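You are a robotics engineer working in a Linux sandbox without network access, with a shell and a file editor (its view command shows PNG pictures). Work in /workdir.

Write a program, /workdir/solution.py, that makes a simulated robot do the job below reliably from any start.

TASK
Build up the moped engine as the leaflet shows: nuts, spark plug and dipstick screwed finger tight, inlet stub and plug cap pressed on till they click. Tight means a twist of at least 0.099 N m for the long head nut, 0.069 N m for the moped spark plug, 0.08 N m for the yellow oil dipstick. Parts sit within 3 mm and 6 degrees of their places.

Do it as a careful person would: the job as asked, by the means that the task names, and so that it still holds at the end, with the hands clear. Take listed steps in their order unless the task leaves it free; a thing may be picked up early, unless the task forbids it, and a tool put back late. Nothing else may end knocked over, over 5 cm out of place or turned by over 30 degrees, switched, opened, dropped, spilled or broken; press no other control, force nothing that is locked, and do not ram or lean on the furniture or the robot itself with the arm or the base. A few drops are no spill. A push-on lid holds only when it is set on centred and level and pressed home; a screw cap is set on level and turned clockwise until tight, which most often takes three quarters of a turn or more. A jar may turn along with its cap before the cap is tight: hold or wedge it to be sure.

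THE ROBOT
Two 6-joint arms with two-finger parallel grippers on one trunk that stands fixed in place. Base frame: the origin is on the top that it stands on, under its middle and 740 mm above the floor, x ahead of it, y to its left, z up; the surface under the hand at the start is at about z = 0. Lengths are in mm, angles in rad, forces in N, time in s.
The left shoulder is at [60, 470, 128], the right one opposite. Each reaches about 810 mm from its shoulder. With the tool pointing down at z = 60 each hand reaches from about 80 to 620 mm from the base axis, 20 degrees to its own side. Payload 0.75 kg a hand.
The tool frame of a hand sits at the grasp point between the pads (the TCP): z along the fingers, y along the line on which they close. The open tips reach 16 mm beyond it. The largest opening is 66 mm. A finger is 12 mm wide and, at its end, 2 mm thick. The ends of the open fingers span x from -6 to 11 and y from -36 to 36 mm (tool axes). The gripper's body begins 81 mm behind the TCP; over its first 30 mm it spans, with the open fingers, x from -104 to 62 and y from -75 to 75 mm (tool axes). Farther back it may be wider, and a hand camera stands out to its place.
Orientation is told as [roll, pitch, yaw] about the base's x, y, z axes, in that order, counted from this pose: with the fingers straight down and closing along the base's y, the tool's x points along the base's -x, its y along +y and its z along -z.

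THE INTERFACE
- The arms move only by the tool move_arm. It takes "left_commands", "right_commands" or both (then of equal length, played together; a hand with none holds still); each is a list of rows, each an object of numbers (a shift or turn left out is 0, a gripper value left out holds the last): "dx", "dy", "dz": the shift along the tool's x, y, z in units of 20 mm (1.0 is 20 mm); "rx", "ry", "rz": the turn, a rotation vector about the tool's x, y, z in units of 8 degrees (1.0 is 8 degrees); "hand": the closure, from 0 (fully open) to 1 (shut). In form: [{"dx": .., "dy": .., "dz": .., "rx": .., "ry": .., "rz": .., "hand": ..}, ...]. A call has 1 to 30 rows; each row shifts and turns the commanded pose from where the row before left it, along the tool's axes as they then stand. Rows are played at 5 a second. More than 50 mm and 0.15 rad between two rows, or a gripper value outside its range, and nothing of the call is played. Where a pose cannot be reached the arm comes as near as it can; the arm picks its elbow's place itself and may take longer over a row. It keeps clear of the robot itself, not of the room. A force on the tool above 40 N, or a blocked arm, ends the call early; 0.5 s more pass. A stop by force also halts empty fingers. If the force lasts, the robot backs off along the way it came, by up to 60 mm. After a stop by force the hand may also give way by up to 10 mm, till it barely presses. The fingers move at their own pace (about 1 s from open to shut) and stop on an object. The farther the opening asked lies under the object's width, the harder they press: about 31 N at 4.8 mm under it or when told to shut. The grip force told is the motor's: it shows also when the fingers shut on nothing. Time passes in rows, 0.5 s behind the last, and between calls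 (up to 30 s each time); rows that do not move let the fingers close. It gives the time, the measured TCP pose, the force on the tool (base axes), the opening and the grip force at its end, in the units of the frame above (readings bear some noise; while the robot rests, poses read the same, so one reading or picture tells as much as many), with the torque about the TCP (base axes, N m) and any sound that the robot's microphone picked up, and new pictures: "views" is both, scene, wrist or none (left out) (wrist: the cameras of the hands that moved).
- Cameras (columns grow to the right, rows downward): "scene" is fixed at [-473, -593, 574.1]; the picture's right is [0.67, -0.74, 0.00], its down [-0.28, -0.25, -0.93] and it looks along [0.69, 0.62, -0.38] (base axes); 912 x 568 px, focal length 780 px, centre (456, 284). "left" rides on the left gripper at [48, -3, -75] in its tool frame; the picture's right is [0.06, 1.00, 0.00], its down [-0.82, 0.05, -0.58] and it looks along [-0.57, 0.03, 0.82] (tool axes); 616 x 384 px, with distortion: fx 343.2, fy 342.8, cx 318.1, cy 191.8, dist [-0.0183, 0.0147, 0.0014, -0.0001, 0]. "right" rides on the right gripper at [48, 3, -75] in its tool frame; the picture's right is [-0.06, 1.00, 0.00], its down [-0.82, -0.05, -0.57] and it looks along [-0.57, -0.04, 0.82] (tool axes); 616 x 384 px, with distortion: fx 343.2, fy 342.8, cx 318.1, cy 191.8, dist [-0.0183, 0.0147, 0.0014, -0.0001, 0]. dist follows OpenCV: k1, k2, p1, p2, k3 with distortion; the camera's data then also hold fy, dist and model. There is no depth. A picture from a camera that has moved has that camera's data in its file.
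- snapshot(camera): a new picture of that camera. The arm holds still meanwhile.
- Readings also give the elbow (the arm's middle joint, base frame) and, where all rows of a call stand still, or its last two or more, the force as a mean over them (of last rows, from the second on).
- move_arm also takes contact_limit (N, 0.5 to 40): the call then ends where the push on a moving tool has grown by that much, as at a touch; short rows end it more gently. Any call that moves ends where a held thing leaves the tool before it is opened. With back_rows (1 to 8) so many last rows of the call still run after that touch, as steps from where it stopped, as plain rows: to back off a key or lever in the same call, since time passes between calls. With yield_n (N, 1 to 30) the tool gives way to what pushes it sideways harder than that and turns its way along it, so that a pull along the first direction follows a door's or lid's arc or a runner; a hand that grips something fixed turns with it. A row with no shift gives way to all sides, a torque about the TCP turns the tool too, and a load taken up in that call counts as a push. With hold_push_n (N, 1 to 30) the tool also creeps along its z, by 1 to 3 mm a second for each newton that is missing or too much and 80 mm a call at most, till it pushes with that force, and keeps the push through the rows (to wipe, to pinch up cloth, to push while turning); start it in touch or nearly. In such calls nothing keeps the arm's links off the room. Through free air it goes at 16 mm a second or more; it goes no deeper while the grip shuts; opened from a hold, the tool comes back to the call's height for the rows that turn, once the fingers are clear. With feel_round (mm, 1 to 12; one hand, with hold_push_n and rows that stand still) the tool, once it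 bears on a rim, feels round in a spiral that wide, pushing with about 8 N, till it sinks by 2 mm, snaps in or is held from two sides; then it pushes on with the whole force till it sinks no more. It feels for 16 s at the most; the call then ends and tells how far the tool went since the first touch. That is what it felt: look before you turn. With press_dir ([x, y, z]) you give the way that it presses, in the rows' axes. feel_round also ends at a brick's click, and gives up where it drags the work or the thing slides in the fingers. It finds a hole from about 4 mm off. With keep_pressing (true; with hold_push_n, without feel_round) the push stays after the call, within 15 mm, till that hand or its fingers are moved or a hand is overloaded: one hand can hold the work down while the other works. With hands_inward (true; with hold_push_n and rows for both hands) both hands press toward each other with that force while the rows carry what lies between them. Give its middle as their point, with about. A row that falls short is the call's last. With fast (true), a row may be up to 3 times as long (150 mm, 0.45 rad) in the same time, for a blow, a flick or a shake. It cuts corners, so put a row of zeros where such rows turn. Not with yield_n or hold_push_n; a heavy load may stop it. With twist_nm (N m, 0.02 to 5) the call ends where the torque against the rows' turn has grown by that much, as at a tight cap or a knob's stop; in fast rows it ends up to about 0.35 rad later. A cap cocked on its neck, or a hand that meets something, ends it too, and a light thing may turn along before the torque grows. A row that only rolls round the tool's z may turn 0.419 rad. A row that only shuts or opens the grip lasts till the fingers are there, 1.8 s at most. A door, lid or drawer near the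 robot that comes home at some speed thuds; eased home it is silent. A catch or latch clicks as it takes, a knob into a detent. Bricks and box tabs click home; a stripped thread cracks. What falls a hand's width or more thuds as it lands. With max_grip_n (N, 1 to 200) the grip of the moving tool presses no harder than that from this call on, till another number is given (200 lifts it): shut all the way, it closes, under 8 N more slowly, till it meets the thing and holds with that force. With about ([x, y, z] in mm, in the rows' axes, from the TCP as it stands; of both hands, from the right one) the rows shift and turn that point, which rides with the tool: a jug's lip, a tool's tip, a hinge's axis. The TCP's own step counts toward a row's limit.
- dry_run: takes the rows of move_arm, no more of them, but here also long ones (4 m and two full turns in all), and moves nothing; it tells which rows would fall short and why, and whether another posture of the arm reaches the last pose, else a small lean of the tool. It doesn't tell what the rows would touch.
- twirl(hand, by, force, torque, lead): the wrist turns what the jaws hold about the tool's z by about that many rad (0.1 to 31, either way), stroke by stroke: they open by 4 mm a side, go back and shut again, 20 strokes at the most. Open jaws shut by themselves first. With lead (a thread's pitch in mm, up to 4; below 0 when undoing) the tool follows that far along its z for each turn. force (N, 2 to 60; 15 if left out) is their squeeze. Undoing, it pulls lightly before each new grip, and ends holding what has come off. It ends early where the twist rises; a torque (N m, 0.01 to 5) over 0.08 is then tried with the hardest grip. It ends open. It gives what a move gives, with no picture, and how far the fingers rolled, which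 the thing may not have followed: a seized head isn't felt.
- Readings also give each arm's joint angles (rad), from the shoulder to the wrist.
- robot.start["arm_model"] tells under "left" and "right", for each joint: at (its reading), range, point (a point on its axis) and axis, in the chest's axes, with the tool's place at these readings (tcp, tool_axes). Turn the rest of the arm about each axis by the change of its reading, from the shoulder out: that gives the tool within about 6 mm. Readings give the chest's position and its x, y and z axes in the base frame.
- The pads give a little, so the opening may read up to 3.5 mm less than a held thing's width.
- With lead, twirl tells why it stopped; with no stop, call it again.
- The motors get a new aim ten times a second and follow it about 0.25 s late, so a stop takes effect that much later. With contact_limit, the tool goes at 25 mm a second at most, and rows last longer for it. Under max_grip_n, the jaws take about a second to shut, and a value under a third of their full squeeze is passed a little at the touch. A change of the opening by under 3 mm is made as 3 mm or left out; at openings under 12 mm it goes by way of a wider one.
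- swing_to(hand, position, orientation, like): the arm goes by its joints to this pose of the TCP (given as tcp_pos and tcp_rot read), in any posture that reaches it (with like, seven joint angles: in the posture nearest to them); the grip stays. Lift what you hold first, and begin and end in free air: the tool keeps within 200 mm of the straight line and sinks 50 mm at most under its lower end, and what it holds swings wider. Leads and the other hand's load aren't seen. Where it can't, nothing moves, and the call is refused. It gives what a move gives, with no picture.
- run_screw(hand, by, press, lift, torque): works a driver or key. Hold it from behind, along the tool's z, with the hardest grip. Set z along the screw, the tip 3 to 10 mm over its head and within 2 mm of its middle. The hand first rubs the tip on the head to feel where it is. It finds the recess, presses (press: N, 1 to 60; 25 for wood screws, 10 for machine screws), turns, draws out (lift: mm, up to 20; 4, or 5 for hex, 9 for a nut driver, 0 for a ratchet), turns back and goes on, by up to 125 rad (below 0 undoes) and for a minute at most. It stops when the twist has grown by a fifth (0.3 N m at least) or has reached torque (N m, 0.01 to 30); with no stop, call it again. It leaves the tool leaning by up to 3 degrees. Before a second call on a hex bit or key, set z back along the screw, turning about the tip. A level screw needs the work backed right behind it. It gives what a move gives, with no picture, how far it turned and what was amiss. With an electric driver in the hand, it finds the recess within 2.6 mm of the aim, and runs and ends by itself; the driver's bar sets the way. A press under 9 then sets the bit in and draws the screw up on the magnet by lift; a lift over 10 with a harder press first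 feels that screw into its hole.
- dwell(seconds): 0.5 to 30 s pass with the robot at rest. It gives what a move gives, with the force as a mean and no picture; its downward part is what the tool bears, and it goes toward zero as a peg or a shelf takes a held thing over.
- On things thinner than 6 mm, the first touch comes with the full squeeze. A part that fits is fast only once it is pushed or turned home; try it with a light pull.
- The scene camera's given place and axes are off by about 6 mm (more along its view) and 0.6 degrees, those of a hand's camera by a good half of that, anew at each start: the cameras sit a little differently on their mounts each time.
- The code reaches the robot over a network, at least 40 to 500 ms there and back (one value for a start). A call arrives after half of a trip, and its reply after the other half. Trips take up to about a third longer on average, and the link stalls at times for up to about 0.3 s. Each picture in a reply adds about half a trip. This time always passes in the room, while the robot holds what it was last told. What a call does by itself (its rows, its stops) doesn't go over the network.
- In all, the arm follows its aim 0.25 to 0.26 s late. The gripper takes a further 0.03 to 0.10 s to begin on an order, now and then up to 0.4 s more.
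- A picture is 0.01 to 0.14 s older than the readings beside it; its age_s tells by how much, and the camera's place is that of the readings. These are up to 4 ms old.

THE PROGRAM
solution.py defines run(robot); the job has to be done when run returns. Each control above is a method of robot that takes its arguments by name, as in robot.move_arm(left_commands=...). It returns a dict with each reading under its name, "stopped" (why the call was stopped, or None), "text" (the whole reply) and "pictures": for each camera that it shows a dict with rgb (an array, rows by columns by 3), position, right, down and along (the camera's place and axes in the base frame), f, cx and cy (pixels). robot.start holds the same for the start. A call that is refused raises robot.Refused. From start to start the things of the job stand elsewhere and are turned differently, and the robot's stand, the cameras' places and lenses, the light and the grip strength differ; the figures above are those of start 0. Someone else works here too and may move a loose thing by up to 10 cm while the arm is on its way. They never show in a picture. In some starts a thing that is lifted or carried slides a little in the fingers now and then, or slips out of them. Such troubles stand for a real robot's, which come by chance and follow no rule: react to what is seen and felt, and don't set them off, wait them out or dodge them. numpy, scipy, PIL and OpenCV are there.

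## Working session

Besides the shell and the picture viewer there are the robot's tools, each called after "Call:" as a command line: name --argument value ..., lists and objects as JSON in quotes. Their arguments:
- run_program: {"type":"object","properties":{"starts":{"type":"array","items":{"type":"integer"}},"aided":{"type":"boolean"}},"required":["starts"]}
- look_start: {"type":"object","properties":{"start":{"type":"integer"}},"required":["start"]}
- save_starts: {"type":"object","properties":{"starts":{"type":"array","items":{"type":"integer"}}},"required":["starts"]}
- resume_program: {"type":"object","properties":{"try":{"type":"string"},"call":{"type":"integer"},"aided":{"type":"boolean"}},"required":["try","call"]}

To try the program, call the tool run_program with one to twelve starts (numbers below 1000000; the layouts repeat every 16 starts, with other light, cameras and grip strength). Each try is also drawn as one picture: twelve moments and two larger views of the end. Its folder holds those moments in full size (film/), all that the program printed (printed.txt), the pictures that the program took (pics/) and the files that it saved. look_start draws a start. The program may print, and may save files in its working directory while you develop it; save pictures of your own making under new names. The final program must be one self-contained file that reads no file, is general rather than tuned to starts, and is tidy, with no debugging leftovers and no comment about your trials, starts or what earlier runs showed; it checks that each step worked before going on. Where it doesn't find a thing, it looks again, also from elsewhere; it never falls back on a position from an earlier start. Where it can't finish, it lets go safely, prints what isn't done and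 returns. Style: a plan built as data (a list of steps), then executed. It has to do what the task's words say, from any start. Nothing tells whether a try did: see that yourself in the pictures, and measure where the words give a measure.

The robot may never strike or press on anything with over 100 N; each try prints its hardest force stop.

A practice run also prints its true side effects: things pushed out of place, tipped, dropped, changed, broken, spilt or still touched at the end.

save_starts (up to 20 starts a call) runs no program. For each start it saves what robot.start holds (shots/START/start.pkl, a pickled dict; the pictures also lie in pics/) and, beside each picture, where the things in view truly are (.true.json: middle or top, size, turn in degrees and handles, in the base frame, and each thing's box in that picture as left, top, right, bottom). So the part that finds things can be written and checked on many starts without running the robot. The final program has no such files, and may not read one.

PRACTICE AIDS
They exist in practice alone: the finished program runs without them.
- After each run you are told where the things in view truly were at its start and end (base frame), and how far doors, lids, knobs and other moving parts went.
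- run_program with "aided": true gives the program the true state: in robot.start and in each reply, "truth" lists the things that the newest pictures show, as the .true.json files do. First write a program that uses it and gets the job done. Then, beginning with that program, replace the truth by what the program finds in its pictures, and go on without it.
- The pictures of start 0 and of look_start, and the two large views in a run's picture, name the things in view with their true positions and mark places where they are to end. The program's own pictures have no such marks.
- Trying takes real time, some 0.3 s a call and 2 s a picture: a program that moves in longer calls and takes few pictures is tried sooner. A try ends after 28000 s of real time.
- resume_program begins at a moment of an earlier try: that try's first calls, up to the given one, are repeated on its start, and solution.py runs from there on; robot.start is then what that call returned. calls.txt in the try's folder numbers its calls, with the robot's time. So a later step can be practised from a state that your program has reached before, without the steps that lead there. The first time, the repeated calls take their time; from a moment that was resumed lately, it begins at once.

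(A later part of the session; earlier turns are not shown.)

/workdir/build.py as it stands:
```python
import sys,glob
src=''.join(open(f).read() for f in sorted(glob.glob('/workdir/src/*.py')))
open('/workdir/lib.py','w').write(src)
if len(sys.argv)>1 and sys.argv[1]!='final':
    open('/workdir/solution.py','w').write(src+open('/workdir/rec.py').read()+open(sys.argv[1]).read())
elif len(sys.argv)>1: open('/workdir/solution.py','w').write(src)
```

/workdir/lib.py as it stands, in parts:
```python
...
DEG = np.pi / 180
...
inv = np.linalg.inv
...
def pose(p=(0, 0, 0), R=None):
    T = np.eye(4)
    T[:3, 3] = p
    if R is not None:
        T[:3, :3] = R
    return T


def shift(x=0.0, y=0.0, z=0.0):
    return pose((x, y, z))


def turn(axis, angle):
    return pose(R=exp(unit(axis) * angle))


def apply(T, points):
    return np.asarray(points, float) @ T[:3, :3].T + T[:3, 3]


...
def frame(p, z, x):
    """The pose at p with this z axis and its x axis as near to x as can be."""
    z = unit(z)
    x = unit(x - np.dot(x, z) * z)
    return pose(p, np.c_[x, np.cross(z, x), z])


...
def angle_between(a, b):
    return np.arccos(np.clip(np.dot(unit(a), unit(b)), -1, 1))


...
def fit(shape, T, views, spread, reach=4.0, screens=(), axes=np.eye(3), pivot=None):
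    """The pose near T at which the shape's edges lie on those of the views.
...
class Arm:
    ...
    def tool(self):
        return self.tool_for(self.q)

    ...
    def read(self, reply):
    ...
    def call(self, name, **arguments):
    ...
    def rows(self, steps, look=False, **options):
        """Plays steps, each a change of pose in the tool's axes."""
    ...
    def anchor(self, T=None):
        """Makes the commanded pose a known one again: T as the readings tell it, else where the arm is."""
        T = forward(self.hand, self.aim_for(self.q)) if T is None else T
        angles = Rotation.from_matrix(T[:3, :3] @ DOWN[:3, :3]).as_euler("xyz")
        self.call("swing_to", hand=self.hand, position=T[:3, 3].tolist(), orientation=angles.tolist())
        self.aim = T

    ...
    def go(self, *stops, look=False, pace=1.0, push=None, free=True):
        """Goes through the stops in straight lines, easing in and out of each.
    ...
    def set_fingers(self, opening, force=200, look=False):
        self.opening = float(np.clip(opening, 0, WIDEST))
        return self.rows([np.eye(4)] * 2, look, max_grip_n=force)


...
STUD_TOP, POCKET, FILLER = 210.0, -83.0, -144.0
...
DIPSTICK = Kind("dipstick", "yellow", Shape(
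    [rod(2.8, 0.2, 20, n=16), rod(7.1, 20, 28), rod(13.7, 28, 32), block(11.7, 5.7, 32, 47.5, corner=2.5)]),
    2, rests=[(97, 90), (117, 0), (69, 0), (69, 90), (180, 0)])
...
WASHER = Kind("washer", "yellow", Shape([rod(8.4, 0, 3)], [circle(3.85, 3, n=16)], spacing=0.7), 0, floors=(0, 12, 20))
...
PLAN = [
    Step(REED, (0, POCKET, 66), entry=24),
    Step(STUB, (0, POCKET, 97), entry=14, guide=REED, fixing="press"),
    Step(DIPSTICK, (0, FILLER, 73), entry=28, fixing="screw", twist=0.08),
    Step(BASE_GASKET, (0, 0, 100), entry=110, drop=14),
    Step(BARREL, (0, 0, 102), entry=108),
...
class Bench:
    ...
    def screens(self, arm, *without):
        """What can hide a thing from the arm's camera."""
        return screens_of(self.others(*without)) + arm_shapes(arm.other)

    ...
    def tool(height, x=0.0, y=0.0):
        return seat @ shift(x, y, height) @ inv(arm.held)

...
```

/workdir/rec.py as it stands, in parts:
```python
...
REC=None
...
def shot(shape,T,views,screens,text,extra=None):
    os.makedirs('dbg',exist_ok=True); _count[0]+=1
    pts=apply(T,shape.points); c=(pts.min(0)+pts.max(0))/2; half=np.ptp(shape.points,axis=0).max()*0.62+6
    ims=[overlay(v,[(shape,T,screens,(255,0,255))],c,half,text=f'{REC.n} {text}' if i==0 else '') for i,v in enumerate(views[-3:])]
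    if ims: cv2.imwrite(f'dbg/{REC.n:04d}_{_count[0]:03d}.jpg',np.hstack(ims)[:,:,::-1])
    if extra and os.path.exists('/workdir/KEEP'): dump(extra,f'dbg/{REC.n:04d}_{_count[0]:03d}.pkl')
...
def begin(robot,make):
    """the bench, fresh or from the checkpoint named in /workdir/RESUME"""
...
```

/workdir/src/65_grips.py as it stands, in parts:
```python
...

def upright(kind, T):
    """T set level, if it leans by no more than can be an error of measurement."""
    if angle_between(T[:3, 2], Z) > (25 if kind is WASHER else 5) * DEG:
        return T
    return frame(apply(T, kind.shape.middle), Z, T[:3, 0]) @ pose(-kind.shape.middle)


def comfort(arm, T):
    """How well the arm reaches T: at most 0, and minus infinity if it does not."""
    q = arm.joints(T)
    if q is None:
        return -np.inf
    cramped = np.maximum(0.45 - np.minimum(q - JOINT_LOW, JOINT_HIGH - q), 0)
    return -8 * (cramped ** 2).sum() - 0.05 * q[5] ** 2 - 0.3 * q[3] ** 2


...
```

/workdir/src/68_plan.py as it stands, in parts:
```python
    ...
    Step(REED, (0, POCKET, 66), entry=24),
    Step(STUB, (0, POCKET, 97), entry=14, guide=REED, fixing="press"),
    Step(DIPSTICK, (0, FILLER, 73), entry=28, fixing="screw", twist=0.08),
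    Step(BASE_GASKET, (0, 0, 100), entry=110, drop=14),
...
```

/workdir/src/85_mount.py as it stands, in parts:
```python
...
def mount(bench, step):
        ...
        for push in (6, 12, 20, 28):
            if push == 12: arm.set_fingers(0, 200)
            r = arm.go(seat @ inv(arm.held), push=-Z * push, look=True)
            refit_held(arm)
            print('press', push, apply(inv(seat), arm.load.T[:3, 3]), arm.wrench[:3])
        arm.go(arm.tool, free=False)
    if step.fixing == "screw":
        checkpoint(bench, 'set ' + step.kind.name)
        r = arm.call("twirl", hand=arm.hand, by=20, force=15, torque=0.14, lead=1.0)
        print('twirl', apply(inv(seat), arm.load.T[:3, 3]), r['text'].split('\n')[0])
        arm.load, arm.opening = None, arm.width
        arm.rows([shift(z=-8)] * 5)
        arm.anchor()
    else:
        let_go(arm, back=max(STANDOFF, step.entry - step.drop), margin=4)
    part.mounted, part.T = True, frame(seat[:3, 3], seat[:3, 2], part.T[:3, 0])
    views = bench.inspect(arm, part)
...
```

Call:
resume_program --try "016_start1" --call 123

```text
start 1: the program ran to its end; ended at 427 s after 73 calls; force stops 0; side effects: w dipstick is still touched; picture: runs/017_start1/film.png
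truly, at the start (base frame, mm): green base gasket middle [349.0, 432.0, 25.0], turned -84.0 degrees; cylinder barrel middle [150.0, 224.0, 35.0], turned 47.0 degrees; copper head gasket middle [458.0, 443.0, 25.0], turned -84.0 degrees; cylinder head middle [324.0, 265.0, 18.0], turned -65.0 degrees; thick head washer middle [225.0, -152.0, 22.0], turned -90.0 degrees; thick head washer middle [225.0, -192.0, 22.0], turned -90.0 degrees; thick head washer middle [225.0, -232.0, 22.0], turned -90.0 degrees; thick head washer middle [225.0, -272.0, 22.0], turned -90.0 degrees; reed valve block middle [134.0, -90.0, 23.0], turned 28.0 degrees; long head nut middle [146.0, 121.0, 7.0], turned 104.0 degrees; long head nut middle [125.0, 57.0, 7.0], turned 137.0 degrees; long head nut middle [315.0, -317.0, 19.0], turned 85.0 degrees; long head nut middle [154.0, -13.0, 7.0], turned -129.0 degrees; black inlet stub middle [172.0, -244.0, 16.0], turned -81.0 degrees; yellow oil dipstick middle [406.0, -79.0, 24.0], turned -9.0 degrees; moped spark plug middle [381.0, -240.0, 64.0], turned -90.0 degrees
truly, at the end (base frame, mm): green base gasket middle [349.0, 432.0, 25.0], turned -84.0 degrees; cylinder barrel middle [150.0, 224.0, 35.0], turned 47.0 degrees; copper head gasket middle [458.0, 443.0, 25.0], turned -84.0 degrees; cylinder head middle [324.0, 265.0, 18.0], turned -65.0 degrees; thick head washer middle [225.0, -152.0, 22.0], turned -90.0 degrees; thick head washer middle [225.0, -192.0, 22.0], turned -90.0 degrees; thick head washer middle [225.0, -232.0, 22.0], turned -90.0 degrees; reed valve block middle [295.0, 21.0, 89.0], turned -90.0 degrees; long head nut middle [146.0, 121.0, 7.0], turned 104.0 degrees; long head nut middle [125.0, 57.0,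 7.0], turned 137.0 degrees; long head nut middle [315.0, -317.0, 19.0], turned 85.0 degrees; long head nut middle [154.0, -13.0, 7.0], turned -129.0 degrees; black inlet stub middle [295.0, 21.0, 112.0], turned 128.0 degrees; yellow oil dipstick middle [295.0, -41.0, 101.0], turned 89.0 degrees; moped spark plug middle [381.0, -240.0, 64.0], turned -90.0 degrees; red plug cap middle [401.0, -115.0, 10.0], turned -107.0 degrees
0.25, -0.14, 0.03] 27.7
turn 165 10.60 q5=0.701 [  -1.94 -145.96  118.2 ] [-0.1  1.9  0.2] [-0.08, -0.06, 0.09] 27.7
turn 166 11.00 q5=1.090 [  -2.54 -145.27  117.9 ] [-1.  -0.2  2. ] [0.13, -0.05, 0.12] 27.7
turn 167 11.39 q5=1.484 [  -2.52 -144.18  117.93] [0.5 3.  0.8] [0.2, -0.08, 0.14] 27.4
turn 168 11.78 q5=1.876 [  -2.49 -143.19  118.16] [-0.3  3.  -0.6] [0.25, -0.2, 0.12] 27.4
turn 169 12.17 q5=2.269 [  -1.57 -142.63  117.94] [2.8 5.1 0.7] [0.1, -0.34, 0.18] 27.4
turn 170 12.57 q5=2.659 [  -0.65 -142.25  118.25] [ 3.3  6.8 -1.1] [-0.01, -0.41, 0.19] 27.4
open 172 12.57 q5=2.675 [  -2.65 -144.69  117.87] [0.1 2.1 1.1] [0.07, 0.01, 0.05] 34.2
back 173 12.57 q5=-0.457 [  -2.17 -147.76  115.3 ] [-0.3 -0.2 -0.2] [-0.01, 0.03, -0.04] 34.2
shut 174 12.57 q5=-0.457 [  -0.76 -148.73  115.24] [1.3 2.2 4. ] [-0.02, 0.04, -0.09] 28.3
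push 175 12.57 q5=-0.588 [   0.5  -148.09  115.14] [-0.2  2.1  4.7] [-0.02, -0.13, 0.03] 28.0
turn 176 12.96 q5=-0.206 [  -1.05 -149.34  115.13] [-1.4 -3.9  3. ] [0.0, -0.02, 0.08] 27.4
turn 177 13.35 q5=0.191 [  -4.12 -150.18  115.02] [-2.2 -3.2  8.1] [0.01, 0.12, -0.03] 26.3
turn 178 13.74 q5=0.579 [  -9.09 -149.51  114.66] [-5.8 -5.3  8.2] [-0.1, 0.08, 0.02] 23.2
turn 179 14.14 q5=0.968 [ -10.85 -145.84  114.67] [-4.3 -2.6  2.3] [-0.03, 0.1, 0.05] 23.0
turn 180 14.53 q5=1.362 [ -10.06 -142.21  114.32] [-1.2  4.3  0. ] [-0.36, 0.04, 0.13] 23.5
turn 181 14.92 q5=1.752 [  -8.64 -138.27  114.44] [0.4 6.5 0.2] [0.16, -0.02, 0.18] 23.0
turn 182 15.32 q5=2.135 [  -5.71 -135.66  114.32] [ 6.8 16.7  0.1] [-0.01, -0.01, 0.24] 22.7
turn 183 15.71 q5=2.528 [  -1.82 -134.45  114.21] [ 7.9 18.1 -1.9] [-0.03, -0.19, 0.21] 23.0
open 185 15.71 q5=2.546 [  -2.84 -148.06  110.49] [-0.1 -0.5 -1. ] [0.01, -0.07, 0.02] 33.9
back 186 15.71 q5=-0.575 [   0.13 -148.95  110.95] [-0.8  1.  -0.4] [0.03, -0.04, -0.05] 33.9
shut 187 15.71 q5=-0.582 [  -0.3  -150.33  111.07] [-0.3 -0.8 -0.5] [0.1, -0.28, 0.03] 27.2
push 188 15.71 q5=-0.698 [   1.26 -151.37  111.21] [-2.2 -3.7  3.7] [0.0, -0.35, -0.22] 26.3
turn 189 16.10 q5=-0.340 [  -1.17 -151.71  110.94] [-0.9 -2.5  7.6] [-0.17, -0.23, 0.28] 26.3
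turn 190 16.49 q5=0.058 [  -4.24 -151.38  110.83] [-5.  -6.4  4. ] [0.0, -0.24, 0.23] 25.5
turn 191 16.89 q5=0.445 [  -6.3  -148.96  110.55] [-3.  -3.2  4.6] [-0.27, -0.14, 0.09] 25.8
turn 192 17.28 q5=0.837 [  -8.09 -146.59  110.18] [-2.8  1.1  1. ] [-0.19, -0.03, 0.22] 25.5
turn 193 17.67 q5=1.225 [  -8.24 -143.54  110.14] [0.1 6.8 0.9] [-0.64, 0.12, 0.45] 25.8
```

```bash
cd /workdir && cat runs/017_start1/printed.txt | cut -c1-150
```

```text
start 123 0.00 q5=0.048 [  -1.05 -145.09  131.61] [-1.8 -3.1  5.8] [0.01, 0.03, 0.03] 10.9
turn 124 0.39 q5=0.431 [  -1.25 -145.49  129.49] [-1.4 -3.2  7.2] [-0.19, 0.03, 0.03] 10.9
turn 125 0.79 q5=0.822 [  -1.45 -145.2   129.39] [-2.  -1.9  5.3] [-0.25, -0.06, 0.08] 10.9
turn 126 1.18 q5=1.219 [  -1.34 -144.7   129.5 ] [-1.4 -3.4  4.5] [-0.1, -0.08, 0.06] 10.9
turn 127 1.57 q5=1.609 [  -1.23 -144.31  129.39] [-0.1 -0.3  4.2] [-0.28, -0.06, 0.06] 10.9
turn 128 1.96 q5=2.002 [  -0.92 -144.22  129.09] [-2.4 -3.4  6.5] [-0.22, 0.02, 0.05] 10.9
turn 129 2.36 q5=2.394 [  -0.62 -144.02  128.98] [-0.5 -0.3  5.3] [-0.24, 0.09, 0.04] 10.9
turn 130 2.75 q5=2.788 [  -0.19 -144.21  128.62] [-0.5 -0.9  8.5] [-0.21, 0.12, 0.03] 10.9
turn 131 3.14 q5=3.049 [   0.02 -144.21  128.55] [-0.4 -3.   3.6] [-0.13, -0.03, 0.07] 10.9
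open 133 3.14 q5=3.054 [   4.58 -146.53  126.38] [ 0.1 -2.4  2.2] [0.02, -0.01, 0.01] 33.6
back 134 3.14 q5=-0.063 [   1.3  -144.6   122.56] [0.7 1.7 0.8] [-0.01, 0.02, -0.01] 33.9
shut 135 3.14 q5=-0.077 [  -0.49 -144.44  122.23] [1.8 1.8 1.2] [0.08, 0.11, -0.02] 28.3
push 136 3.14 q5=-0.205 [  -0.29 -143.98  122.24] [2.  0.2 3.5] [-0.14, -0.17, -0.05] 28.3
turn 137 3.53 q5=0.168 [  -0.09 -144.37  122.14] [ 1.1 -0.1  1.2] [-0.14, -0.18, 0.06] 28.0
turn 138 3.93 q5=0.561 [   0.43 -144.57  121.95] [0.4 0.  1. ] [-0.22, -0.25, 0.03] 27.7
turn 139 4.32 q5=0.959 [   0.52 -144.87  121.83] [2.6 4.9 0.4] [0.2, -0.06, 0.06] 27.7
turn 140 4.71 q5=1.348 [   0.53 -145.06  121.75] [0.2 1.7 1.6] [-0.06, -0.04, 0.04] 27.7
turn 141 5.11 q5=1.742 [   0.21 -145.26  121.51] [-2.3 -3.2  7.7] [-0.1, 0.01, 0.06] 27.7
turn 142 5.50 q5=2.138 [  -0.01 -145.37  121.49] [-2.1 -2.1  4.8] [0.01, -0.02, 0.04] 27.7
turn 143 5.89 q5=2.529 [  -0.31 -145.46  121.19] [ 0.3 -0.6  7.4] [-0.05, -0.14, 0.06] 27.7
turn 144 6.28 q5=2.923 [  -0.63 -145.47  121.27] [1.2 0.7 4.2] [-0.14, -0.18, 0.04] 27.4
open 146 6.28 q5=2.931 [  -1.37 -144.44  120.2 ] [0.8 2.5 1.9] [-0.06, 0.07, -0.01] 33.6
back 147 6.28 q5=-0.198 [  -1.59 -145.04  119.76] [0.5 0.9 0.7] [-0.03, 0.02, -0.05] 33.6
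shut 148 6.28 q5=-0.206 [  -0.97 -146.08  119.72] [ 0.6 -1.4 -0.1] [0.03, -0.08, -0.03] 28.3
push 149 6.28 q5=-0.333 [  -0.57 -145.63  119.77] [0.1 0.6 4.6] [-0.12, -0.06, -0.07] 28.3
turn 150 6.68 q5=0.043 [  -0.88 -145.53  119.67] [-1.1 -2.5  0.5] [-0.06, -0.27, 0.04] 28.3
turn 151 7.07 q5=0.437 [  -1.08 -145.33  119.47] [-0.3  1.2  2. ] [-0.12, -0.13, 0.08] 28.3
turn 152 7.46 q5=0.829 [  -1.16 -145.12  119.41] [0.7 1.2 1.2] [-0.15, -0.1, 0.09] 28.3
turn 153 7.85 q5=1.220 [  -0.86 -145.03  119.3 ] [0.8 1.2 3.2] [-0.1, -0.09, 0.09] 28.3
turn 154 8.25 q5=1.613 [  -0.74 -144.84  119.13] [1.7 2.6 6.4] [-0.04, -0.13, 0.04] 28.3
turn 155 8.64 q5=2.003 [  -0.64 -144.54  119.12] [2.3 2.5 3.9] [0.0, -0.22, 0.06] 28.3
turn 156 9.03 q5=2.398 [  -0.33 -144.55  119.13] [1.5 2.7 2.9] [-0.06, -0.35, 0.07] 28.3
turn 157 9.42 q5=2.794 [  -0.32 -144.35  119.03] [1.4 1.6 0.9] [-0.06, -0.31, 0.06] 28.3
open 159 9.42 q5=2.798 [  -1.83 -144.79  118.79] [0.7 1.4 1. ] [0.01, -0.03, 0.06] 34.2
back 160 9.42 q5=-0.326 [  -2.29 -145.99  118.4 ] [-0.1 -0.4  0.9] [-0.03, 0.01, -0.04] 34.2
shut 161 9.42 q5=-0.332 [  -0.77 -147.67  118.19] [ 0.1 -0.4  1.3] [0.06, -0.03, -0.06] 28.0
push 162 9.42 q5=-0.461 [   0.25 -147.2   118.3 ] [0.3 2.  4.2] [-0.1, -0.21, -0.03] 28.0
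turn 163 9.82 q5=-0.085 [  -0.56 -147.09  118.11] [-0.4  0.7  5.4] [-0.16, -0.19, 0.05] 28.0
turn 164 10.21 q5=0.310 [  -1.56 -146.48  118.13] [-1.6  1.1  2.4] [-0.25, -0.14, 0.03] 27.7
turn 165 10.60 q5=0.701 [  -1.94 -145.96  118.2 ] [-0.1  1.9  0.2] [-0.08, -0.06, 0.09] 27.7
turn 166 11.00 q5=1.090 [  -2.54 -145.27  117.9 ] [-1.  -0.2  2. ] [0.13, -0.05, 0.12] 27.7
turn 167 11.39 q5=1.484 [  -2.52 -144.18  117.93] [0.5 3.  0.8] [0.2, -0.08, 0.14] 27.4
turn 168 11.78 q5=1.876 [  -2.49 -143.19  118.16] [-0.3  3.  -0.6] [0.25, -0.2, 0.12] 27.4
turn 169 12.17 q5=2.269 [  -1.57 -142.63  117.94] [2.8 5.1 0.7] [0.1, -0.34, 0.18] 27.4
turn 170 12.57 q5=2.659 [  -0.65 -142.25  118.25] [ 3.3  6.8 -1.1] [-0.01, -0.41, 0.19] 27.4
open 172 12.57 q5=2.675 [  -2.65 -144.69  117.87] [0.1 2.1 1.1] [0.07, 0.01, 0.05] 34.2
back 173 12.57 q5=-0.457 [  -2.17 -147.76  115.3 ] [-0.3 -0.2 -0.2] [-0.01, 0.03, -0.04] 34.2
shut 174 12.57 q5=-0.457 [  -0.76 -148.73  115.24] [1.3 2.2 4. ] [-0.02, 0.04, -0.09] 28.3
push 175 12.57 q5=-0.588 [   0.5  -148.09  115.14] [-0.2  2.1  4.7] [-0.02, -0.13, 0.03] 28.0
turn 176 12.96 q5=-0.206 [  -1.05 -149.34  115.13] [-1.4 -3.9  3. ] [0.0, -0.02, 0.08] 27.4
turn 177 13.35 q5=0.191 [  -4.12 -150.18  115.02] [-2.2 -3.2  8.1] [0.01, 0.12, -0.03] 26.3
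turn 178 13.74 q5=0.579 [  -9.09 -149.51  114.66] [-5.8 -5.3  8.2] [-0.1, 0.08, 0.02] 23.2
turn 179 14.14 q5=0.968 [ -10.85 -145.84  114.67] [-4.3 -2.6  2.3] [-0.03, 0.1, 0.05] 23.0
turn 180 14.53 q5=1.362 [ -10.06 -142.21  114.32] [-1.2  4.3  0. ] [-0.36, 0.04, 0.13] 23.5
turn 181 14.92 q5=1.752 [  -8.64 -138.27  114.44] [0.4 6.5 0.2] [0.16, -0.02, 0.18] 23.0
turn 182 15.32 q5=2.135 [  -5.71 -135.66  114.32] [ 6.8 16.7  0.1] [-0.01, -0.01, 0.24] 22.7
turn 183 15.71 q5=2.528 [  -1.82 -134.45  114.21] [ 7.9 18.1 -1.9] [-0.03, -0.19, 0.21] 23.0
open 185 15.71 q5=2.546 [  -2.84 -148.06  110.49] [-0.1 -0.5 -1. ] [0.01, -0.07, 0.02] 33.9
back 186 15.71 q5=-0.575 [   0.13 -148.95  110.95] [-0.8  1.  -0.4] [0.03, -0.04, -0.05] 33.9
shut 187 15.71 q5=-0.582 [  -0.3  -150.33  111.07] [-0.3 -0.8 -0.5] [0.1, -0.28, 0.03] 27.2
push 188 15.71 q5=-0.698 [   1.26 -151.37  111.21] [-2.2 -3.7  3.7] [0.0, -0.35, -0.22] 26.3
turn 189 16.10 q5=-0.340 [  -1.17 -151.71  110.94] [-0.9 -2.5  7.6] [-0.17, -0.23, 0.28] 26.3
turn 190 16.49 q5=0.058 [  -4.24 -151.38  110.83] [-5.  -6.4  4. ] [0.0, -0.24, 0.23] 25.5
turn 191 16.89 q5=0.445 [  -6.3  -148.96  110.55] [-3.  -3.2  4.6] [-0.27, -0.14, 0.09] 25.8
turn 192 17.28 q5=0.837 [  -8.09 -146.59  110.18] [-2.8  1.1  1. ] [-0.19, -0.03, 0.22] 25.5
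turn 193 17.67 q5=1.225 [  -8.24 -143.54  110.14] [0.1 6.8 0.9] [-0.64, 0.12, 0.45] 25.8
```

View /workdir/runs/017_start1/film.png

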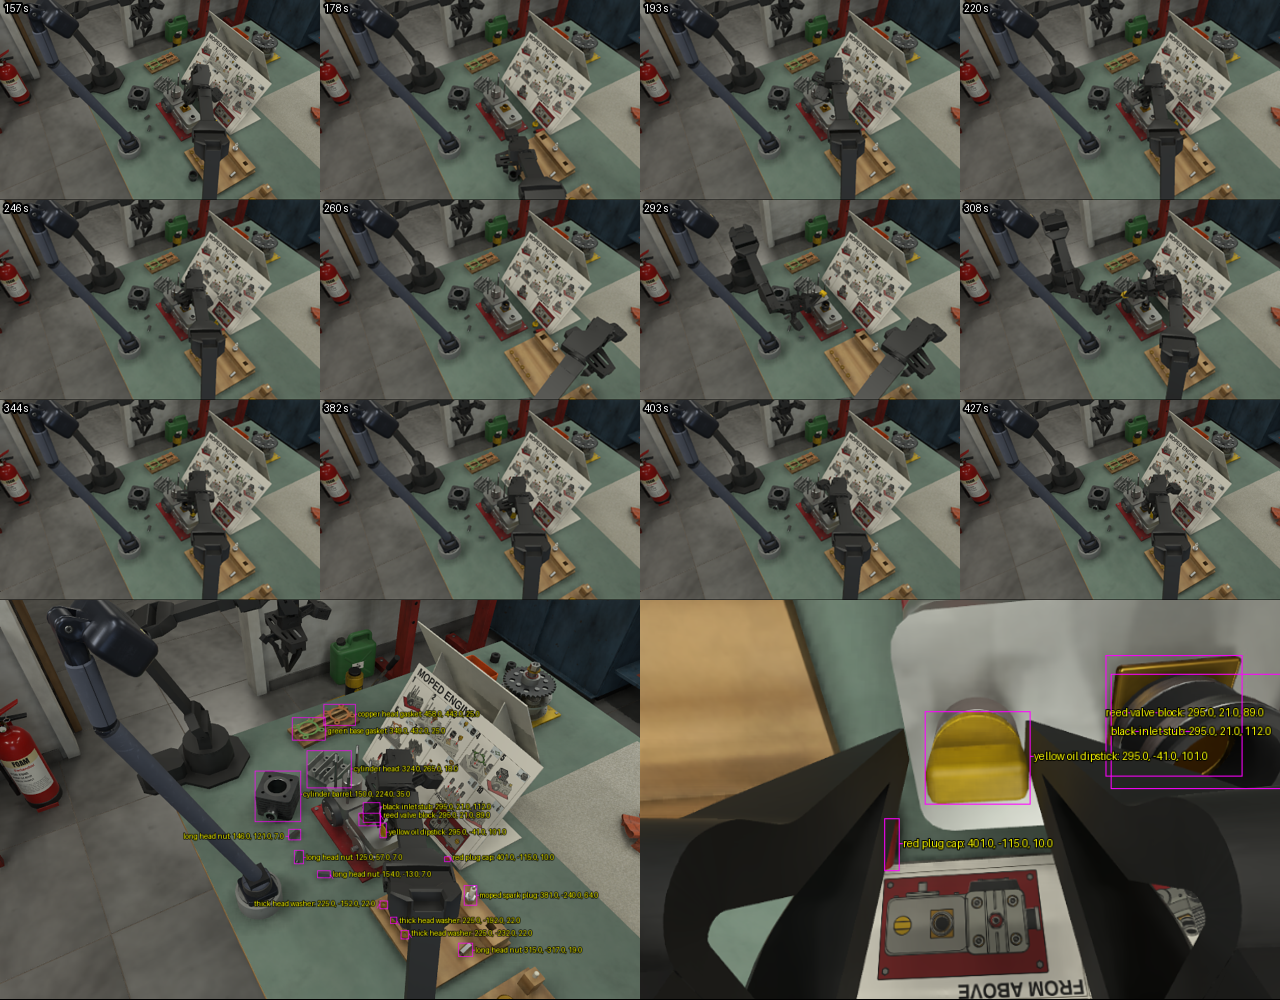

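```bash
cd /workdir && cat > exp/e6.py <<'E'
def roll(arm,a,dz=0,**o):
    n=int(abs(a)/0.41)+1
    s=shift(z=dz/n)@turn(Z,a/n)
    for _ in range(n): arm.aim=arm.aim@s
    arm.rows([s]*n,**o)
def probe(b,arm,step,seat,stroke,opening,pitch,count=12):
    total=0
    def show(tag):
        print(tag,REC.n,f'{total:.2f} q5={arm.q[5]:.3f}',apply(inv(seat),arm.tool[:3,3]).round(1),arm.wrench[:3],arm.wrench[3:].round(3).tolist(),arm.width,*[l for l in REC.last['text'].split('\n') if l.startswith('heard')])
    show('start')
    part=arm.load; held=arm.held
    h=apply(inv(seat),arm.tool[:3,3])[2]
    def at(h): return frame(apply(seat,Z*h),-seat[:3,2],arm.tool[:3,0])
    arm.go(at(h),push=-3*Z); show('push')
    first=min(stroke,2.7-arm.q[5]); roll(arm,first); total+=first; show('turn')
    h=apply(inv(seat),arm.tool[:3,3])[2]
    for k in range(count):
        arm.go(at(h),free=False); arm.load=None
        arm.set_fingers(opening); show('open')
        roll(arm,-stroke); show('back')
        arm.go(at(h),look=True); show('set')
        T,q,_=max((fit(part.kind.shape,shift(z=z)@arm.tool@held,[arm.view],(.5,.5,2,.02,.02,.2),4.0,b.screens(arm,part)) for z in (-3,0,3)),key=lambda r:r[1])
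        print('   seen',apply(inv(seat),T[:3,3]),q); shot(part.kind.shape,T,[arm.view],b.screens(arm,part),f'{q:.2f}')
        arm.set_fingers(0); show('shut')
        try: roll(arm,stroke,pitch*stroke/2/np.pi,twist_nm=0.12)
        except Trouble as e:
            print(e); print(REC.f and open('log.txt').read().split('\n')[-3]); show('stopped')
            for j in range(6):
                roll(arm,0.04); show('more')
                if arm.wrench[5]>0.3: break
            break
        total+=stroke; h-=pitch*stroke/2/np.pi; show('turn')
    arm.go(at(h),free=False); arm.set_fingers(opening); arm.load=None
    arm.go(arm.tool@shift(z=-30),look=True,free=False)
def run(robot):
    b,resumed=begin(robot,Bench)
    arm=next(a for a in b.arms.values() if a.load)
    step=PLAN[sum(t.mounted for t in b.things)-1]
    probe(b,arm,step,b.engine.T@step.seat@shift(0,-1),np.pi,34,1.75)
E
python3 build.py exp/e6.py; echo /workdir/runs/016_start1/ck/123.pkl > RESUME
```

```text
(no output)
```

Call:
resume_program --try "016_start1" --call 123

```text
start 1: the program ran to its end; ended at 423 s after 43 calls; force stops 0; side effects: none; picture: runs/018_start1/film.png
truly, at the start (base frame, mm): green base gasket middle [349.0, 432.0, 25.0], turned -84.0 degrees; cylinder barrel middle [150.0, 224.0, 35.0], turned 47.0 degrees; copper head gasket middle [458.0, 443.0, 25.0], turned -84.0 degrees; cylinder head middle [324.0, 265.0, 18.0], turned -65.0 degrees; thick head washer middle [225.0, -152.0, 22.0], turned -90.0 degrees; thick head washer middle [225.0, -192.0, 22.0], turned -90.0 degrees; thick head washer middle [225.0, -232.0, 22.0], turned -90.0 degrees; thick head washer middle [225.0, -272.0, 22.0], turned -90.0 degrees; reed valve block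 middle [134.0, -90.0, 23.0], turned 28.0 degrees; long head nut middle [146.0, 121.0, 7.0], turned 104.0 degrees; long head nut middle [125.0, 57.0, 7.0], turned 137.0 degrees; long head nut middle [315.0, -317.0, 19.0], turned 85.0 degrees; long head nut middle [154.0, -13.0, 7.0], turned -129.0 degrees; black inlet stub middle [172.0, -244.0, 16.0], turned -81.0 degrees; yellow oil dipstick middle [406.0, -79.0, 24.0], turned -9.0 degrees; moped spark plug middle [381.0, -240.0, 64.0], turned -90.0 degrees
truly, at the end (base frame, mm): green base gasket middle [349.0, 432.0, 25.0], turned -84.0 degrees; cylinder barrel middle [150.0, 224.0, 35.0], turned 47.0 degrees; copper head gasket middle [458.0, 443.0, 25.0], turned -84.0 degrees; cylinder head middle [324.0, 265.0, 18.0], turned -65.0 degrees; thick head washer middle [225.0, -152.0, 22.0], turned -90.0 degrees; thick head washer middle [225.0, -192.0, 22.0], turned -90.0 degrees; thick head washer middle [225.0, -232.0, 22.0], turned -90.0 degrees; reed valve block middle [295.0, 21.0, 89.0], turned -90.0 degrees; long head nut middle [146.0, 121.0, 7.0], turned 104.0 degrees; long head nut middle [125.0, 57.0, 7.0], turned 137.0 degrees; long head nut middle [315.0, -317.0, 19.0], turned 85.0 degrees; long head nut middle [154.0, -13.0, 7.0], turned -129.0 degrees; black inlet stub middle [295.0, 21.0, 112.0], turned 128.0 degrees; yellow oil dipstick middle [295.0, -41.0, 100.0], turned -119.0 degrees; moped spark plug middle [381.0, -240.0, 64.0], turned -90.0 degrees; red plug cap middle [401.0, -115.0, 10.0], turned -107.0 degrees

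turn 137 8.94 q5=2.672 [-0.2 -0.7 55.9] [-0.7 -1.5  2.9] [0.16, 0.06, 0.08] 10.9
open 139 8.94 q5=2.672 [ 1.1  0.9 55.8] [1.9 2.3 0.1] [-0.03, 0.06, -0.04] 33.9
back 140 8.94 q5=-0.458 [ 0.4 -0.7 55.8] [-1.5 -3.8 -0.6] [0.06, -0.05, -0.05] 33.9
set 141 8.94 q5=-0.462 [ 0.8 -0.4 55.7] [-0.7  1.   0.3] [0.02, 0.02, -0.02] 33.9
   seen [1.3  0.11 4.07] 0.3816430961106903
shut 142 8.94 q5=-0.464 [-0.2  0.4 55.9] [-0.4 -0.5  0. ] [0.06, 0.03, -0.02] 10.9
turn 143 12.08 q5=2.668 [-0.2  0.6 54.9] [-0.6 -0.7  0.4] [0.0, 0.16, 0.07] 10.9
open 145 12.08 q5=2.665 [-0.6 -0.1 55.3] [-1.  -1.1 -0.8] [0.02, 0.04, 0.0] 33.9
back 146 12.08 q5=-0.460 [ 0.4  0.3 55.2] [ 0.5  1.1 -1.1] [0.01, -0.01, -0.05] 33.9
set 147 12.08 q5=-0.465 [-1.3 -0.5 55.1] [-1.2 -3.1 -1.3] [0.03, -0.04, 0.01] 33.9
   seen [-0.46 -0.82  3.92] 0.5991158685866561
shut 148 12.08 q5=-0.468 [-0.2  0.9 55.2] [-0.5 -0.4 -0.3] [0.02, 0.05, -0.01] 10.9
turn 149 15.22 q5=2.665 [-0.2 -0.1 54.5] [ 0.9 -1.6  0.4] [0.24, 0.03, 0.12] 10.9
open 151 15.22 q5=2.669 [ 0.2  1.  54.6] [-0.1 -0.4  0. ] [-0.06, 0.05, -0.02] 33.9
back 152 15.22 q5=-0.468 [ 0.5  1.  54.7] [ 0.3  1.9 -0.1] [-0.02, 0.02, -0.02] 33.9
set 153 15.22 q5=-0.466 [-0.  -0.5 54.5] [-0.2 -0.5 -0.9] [0.04, -0.03, -0.02] 33.9
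   seen [ 0.24 -0.71  2.2 ] 0.45351643233991146
shut 154 15.22 q5=-0.468 [-0.  -0.6 54.8] [-1.6 -2.7  0. ] [0.0, 0.01, -0.02] 10.9
turn 155 18.36 q5=2.658 [-0.3  1.3 54.1] [ 0.6 -0.1 -0.2] [-0.01, 0.18, 0.09] 10.9
open 157 18.36 q5=2.662 [-0.5  0.3 54.3] [-1.5 -2.6 -1.7] [0.06, -0.03, 0.01] 33.9
back 158 18.36 q5=-0.471 [ 0.6  1.2 54.4] [0.3 1.6 0.7] [0.0, 0.02, -0.05] 33.9
set 159 18.36 q5=-0.472 [-0.2 -0.6 51.9] [-2.2 -3.  -0.7] [0.04, -0.04, 0.0] 33.9
   seen [ 0.11 -1.19  2.46] 0.5893712692450142
shut 160 18.36 q5=-0.473 [-0.2  1.7 52.2] [ 0.5  0.5 -0.7] [0.0, 0.05, -0.01] 10.9
the right arm was stopped: stopped in row 3 (right hand): the torque grew by the amount asked; the commanded pose is now the measured one
161 416.3 move_arm right 8 {'views': 'none', 'twist_nm': 0.12} [303.6, -42.1, 127.8] [0.9, 1.5, 0.7] [-0.05, 0.03, 0.21] 11.5 29.1 stopped in row 3 (right hand): the torque grew by the amount asked; the commanded pose is now the measured one stopped in row 3 (right hand): the torque grew by the amount asked; the commanded pose is now the measured one
stopped 162 18.36 q5=0.098 [ 0.9  1.7 52.3] [-2.4 -3.9 -1.1] [0.32, -0.07, 0.24] 11.2
more 163 18.36 q5=0.120 [ 1.   1.6 52.1] [-0.1 -0.3  0.2] [-0.04, 0.09, 0.54] 11.5
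```

```bash
cd /workdir && head -14 runs/018_start1/printed.txt
python3 - <<'E'
import re
p='/workdir/src/65_grips.py'; s=open(p).read()
old=s[s.index('def upright('):s.index('def comfort(')]
new='''def upright(kind, T):
    """T set level, if it leans by no more than can be an error of measurement, and not below the table."""
    if angle_between(T[:3, 2], Z) < (25 if kind is WASHER else 5) * DEG:
        T = frame(apply(T, kind.shape.middle), Z, T[:3, 0]) @ pose(-kind.shape.middle)
    return shift(z=max(0, -apply(T, kind.shape.corners)[:, 2].min())) @ T


'''
open(p,'w').write(s.replace(old,new))
p='/workdir/src/85_mount.py'; s=open(p).read()
old=s[s.index("        r = arm.call(\"twirl\""):s.index("    else:\n        let_go")]
s=s.replace(old,"        probe(bench, arm, step, seat, *((np.pi, 34, 1.5) if step.kind is DIPSTICK else (5 * np.pi / 3, arm.width + 10, 1.0)), 20)\n")
open(p,'w').write(s)
p='/workdir/src/68_plan.py'; s=open(p).read()
s=s.replace('(0, FILLER, 73), entry=28','(0, FILLER, 76), entry=25').replace('POCKET, 97), entry=14','POCKET, 96), entry=15')
open(p,'w').write(s)
s=open('/workdir/exp/e6.py').read(); s=s[:s.index('def run(')].replace("print(REC.f and open('log.txt').read().split('\\n')[-3]); ","").replace("roll(arm,0.04)","roll(arm,0.012)").replace("show('open')","").replace("show('back')","").replace("; show('shut')","")
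s=s.replace("arm.set_fingers(opening); \n","arm.set_fingers(opening)\n").replace("roll(arm,-stroke); \n","roll(arm,-min(stroke,(arm.q[5]+2.85)//(np.pi/3)*np.pi/3))\n").replace("try: roll(arm,stroke,","stroke=min(stroke,2.9-arm.q[5]) \n        try: roll(arm,stroke,")
open('/workdir/exp/e7.py','w').write(s+open('/workdir/exp/e5.py').read())
E
cat exp/e7.py | sed -n 1,45p
```

```text
start 123 0.00 q5=0.048 [-1.  -0.1 58.6] [-1.8 -3.1  5.8] [0.01, 0.03, 0.03] 10.9
push 124 0.00 q5=0.044 [-0.6 -0.5 56.5] [-1.3 -4.2  0.9] [0.0, -0.18, -0.04] 10.9
turn 125 2.66 q5=2.681 [-0.1  1.1 56.2] [-0.5 -1.6  0.8] [0.22, 0.01, 0.09] 10.9
open 127 2.66 q5=2.685 [-0.1  1.2 56.1] [1.2 2.7 0.2] [-0.04, 0.06, -0.06] 33.9
back 128 2.66 q5=-0.441 [ 0.7  1.2 55.8] [2.  3.8 0.6] [-0.01, 0.01, -0.06] 33.9
set 129 2.66 q5=-0.444 [-0.7  0.9 55. ] [ 0.   1.3 -0.1] [0.05, 0.0, -0.01] 33.9
   seen [-0.14  1.45  3.36] 0.41060387487601124
shut 130 2.66 q5=-0.445 [-0.2 -0.2 55.5] [1.  1.1 0. ] [-0.07, 0.06, 0.02] 10.9
turn 131 5.80 q5=2.684 [-0.1  0.8 54.6] [-0.2  0.4 -0.5] [0.03, 0.13, 0.06] 10.9
open 133 5.80 q5=2.685 [-0.2  0.3 56.2] [-0.1 -0.4 -0.4] [-0.04, 0.05, 0.0] 33.9
back 134 5.80 q5=-0.449 [ 0.1  1.  56.1] [ 0.5 -0.3 -0.7] [0.0, -0.01, -0.1] 33.9
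set 135 5.80 q5=-0.449 [-1.3  0.3 56.6] [-1.1 -1.9 -1.7] [0.07, -0.04, -0.01] 33.9
   seen [-0.66  0.54  4.29] 0.4202655361319554
shut 136 5.80 q5=-0.450 [-0.1  1.4 56.5] [-0.6 -0.4 -0.2] [0.03, 0.0, -0.01] 10.9
def roll(arm,a,dz=0,**o):
    n=int(abs(a)/0.41)+1
    s=shift(z=dz/n)@turn(Z,a/n)
    for _ in range(n): arm.aim=arm.aim@s
    arm.rows([s]*n,**o)
def probe(b,arm,step,seat,stroke,opening,pitch,count=12):
    total=0
    def show(tag):
        print(tag,REC.n,f'{total:.2f} q5={arm.q[5]:.3f}',apply(inv(seat),arm.tool[:3,3]).round(1),arm.wrench[:3],arm.wrench[3:].round(3).tolist(),arm.width,*[l for l in REC.last['text'].split('\n') if l.startswith('heard')])
    show('start')
    part=arm.load; held=arm.held
    h=apply(inv(seat),arm.tool[:3,3])[2]
    def at(h): return frame(apply(seat,Z*h),-seat[:3,2],arm.tool[:3,0])
    arm.go(at(h),push=-3*Z); show('push')
    first=min(stroke,2.7-arm.q[5]); roll(arm,first); total+=first; show('turn')
    h=apply(inv(seat),arm.tool[:3,3])[2]
    for k in range(count):
        arm.go(at(h),free=False); arm.load=None
        arm.set_fingers(opening)
        roll(arm,-min(stroke,(arm.q[5]+2.85)//(np.pi/3)*np.pi/3))
        arm.go(at(h),look=True); show('set')
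        T,q,_=max((fit(part.kind.shape,shift(z=z)@arm.tool@held,[arm.view],(.5,.5,2,.02,.02,.2),4.0,b.screens(arm,part)) for z in (-3,0,3)),key=lambda r:r[1])
        print('   seen',apply(inv(seat),T[:3,3]),q); shot(part.kind.shape,T,[arm.view],b.screens(arm,part),f'{q:.2f}')
        arm.set_fingers(0)
        stroke=min(stroke,2.9-arm.q[5]) 
        try: roll(arm,stroke,pitch*stroke/2/np.pi,twist_nm=0.12)
        except Trouble as e:
            print(e); show('stopped')
            for j in range(6):
                roll(arm,0.012); show('more')
                if arm.wrench[5]>0.3: break
            break
        total+=stroke; h-=pitch*stroke/2/np.pi; show('turn')
    arm.go(at(h),free=False); arm.set_fingers(opening); arm.load=None
    arm.go(arm.tool@shift(z=-30),look=True,free=False)
def run(robot):
    b,resumed=begin(robot,Bench)
    if not resumed: b.survey(); checkpoint(b,'survey')
    for t in b.things:
        if t.mounted and t.kind is REED: t.T=b.engine.T@PLAN[0].seat
    done=sum(t.mounted for t in b.things)-1
    for step in PLAN[done:]:
        print('==',step.kind.name,REC.n,REC.last.get('clock'))
        try: mount(b,step)
        except Trouble as e: print('TROUBLE',REC.n,e); return
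```

```bash
cd /workdir && python3 - <<'E'
p='/workdir/exp/e7.py'; s=open(p).read()
s=s.replace("        stroke=min(stroke,2.9-arm.q[5]) \n        try: roll(arm,stroke,pitch*stroke/2/np.pi,twist_nm=0.12)","        a=min(stroke,2.9-arm.q[5])\n        try: roll(arm,a,pitch*a/2/np.pi,twist_nm=0.12)")
s=s.replace("total+=stroke; h-=pitch*stroke/2/np.pi","total+=a; h-=pitch*a/2/np.pi")
s=s.replace("    for step in PLAN[done:]:\n","    for step in PLAN[done:12]:\n")
open(p,'w').write(s)
E
python3 build.py exp/e7.py; echo /workdir/runs/016_start1/ck/216.pkl > RESUME; grep -n "a=min" exp/e7.py
```

```text
25:        a=min(stroke,2.9-arm.q[5])
```

Call:
resume_program --try "016_start1" --call 216

```text
start 1: the program ran to its end; ended at 895 s after 100 calls; force stops 0; side effects: none; picture: runs/019_start1/film.png
truly, at the start (base frame, mm): green base gasket middle [349.0, 432.0, 25.0], turned -84.0 degrees; cylinder barrel middle [150.0, 224.0, 35.0], turned 47.0 degrees; copper head gasket middle [458.0, 443.0, 25.0], turned -84.0 degrees; cylinder head middle [324.0, 265.0, 18.0], turned -65.0 degrees; thick head washer middle [225.0, -152.0, 22.0], turned -90.0 degrees; thick head washer middle [225.0, -192.0, 22.0], turned -90.0 degrees; thick head washer middle [225.0, -232.0, 22.0], turned -90.0 degrees; thick head washer middle [225.0, -272.0, 22.0], turned -90.0 degrees; reed valve block middle [134.0, -90.0, 23.0], turned 28.0 degrees; long head nut middle [146.0, 121.0, 7.0], turned 104.0 degrees; long head nut middle [125.0, 57.0, 7.0], turned 137.0 degrees; long head nut middle [315.0, -317.0, 19.0], turned 85.0 degrees; long head nut middle [154.0, -13.0, 7.0], turned -129.0 degrees; black inlet stub middle [172.0, -244.0, 16.0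], turned -81.0 degrees; yellow oil dipstick middle [406.0, -79.0, 24.0], turned -9.0 degrees; moped spark plug middle [381.0, -240.0, 64.0], turned -90.0 degrees
truly, at the end (base frame, mm): cylinder barrel middle [295.0, 95.0, 137.0], turned 89.0 degrees; cylinder head middle [295.0, 104.0, 191.0], turned -90.0 degrees; thick head washer middle [323.0, 76.0, 209.0], turned -108.0 degrees; thick head washer middle [236.0, -188.0, 14.0], turned -92.0 degrees; thick head washer middle [267.0, 77.0, 197.0], turned -110.0 degrees; thick head washer middle [225.0, -267.0, 18.0], turned -97.0 degrees; reed valve block middle [295.0, 21.0, 89.0], turned -90.0 degrees; long head nut middle [146.0, 121.0, 7.0], turned 104.0 degrees; long head nut middle [125.0, 57.0, 7.0], turned 137.0 degrees; long head nut middle [306.0, -319.0, 19.0], turned 82.0 degrees; long head nut middle [154.0, -13.0, 7.0], turned -129.0 degrees; black inlet stub middle [295.0, 21.0, 112.0], turned 128.0 degrees; yellow oil dipstick middle [295.0, -41.0, 104.0], turned 46.0 degrees; moped spark plug middle [375.0, -245.0, 64.0], turned -93.0 degrees; red plug cap middle [401.0, -115.0, 10.0], turned -107.0 degrees; engine parts board middle [298.0, -241.0, 21.0], turned -93.0 degrees
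== washer 216 640.2
enter 0 0 [ 0.9  -0.12 -2.54] [-0.5 -0.6  0.4]
enter 0.9 0 [ 2.67 -0.18 -2.41] [0.1 0.2 0.1]
enter 0.9 60 [ 1.47 -0.82 -3.22] [ 2.1 -3.8  2.6]
down [ 2.19 -0.95 10.28] [-0.2  0.5  4.6]
MOUNTED washer [-0.08 -0.13  9.34] 0.5701914022605441 0.4102184800435933
== washer 264 761.5
enter 0 0 [ 1.16  0.07 -5.29] [-0.2 -1.   1.5]
down [ 0.59  0.02 -0.36] [ 0.7 -0.5 -0.6]
MOUNTED washer [-0.16  0.07 -1.94] 0.7364890426959492 0.7949763248742318
== washer 304 862.4
TROUBLE 316 the fingers missed the washer
```

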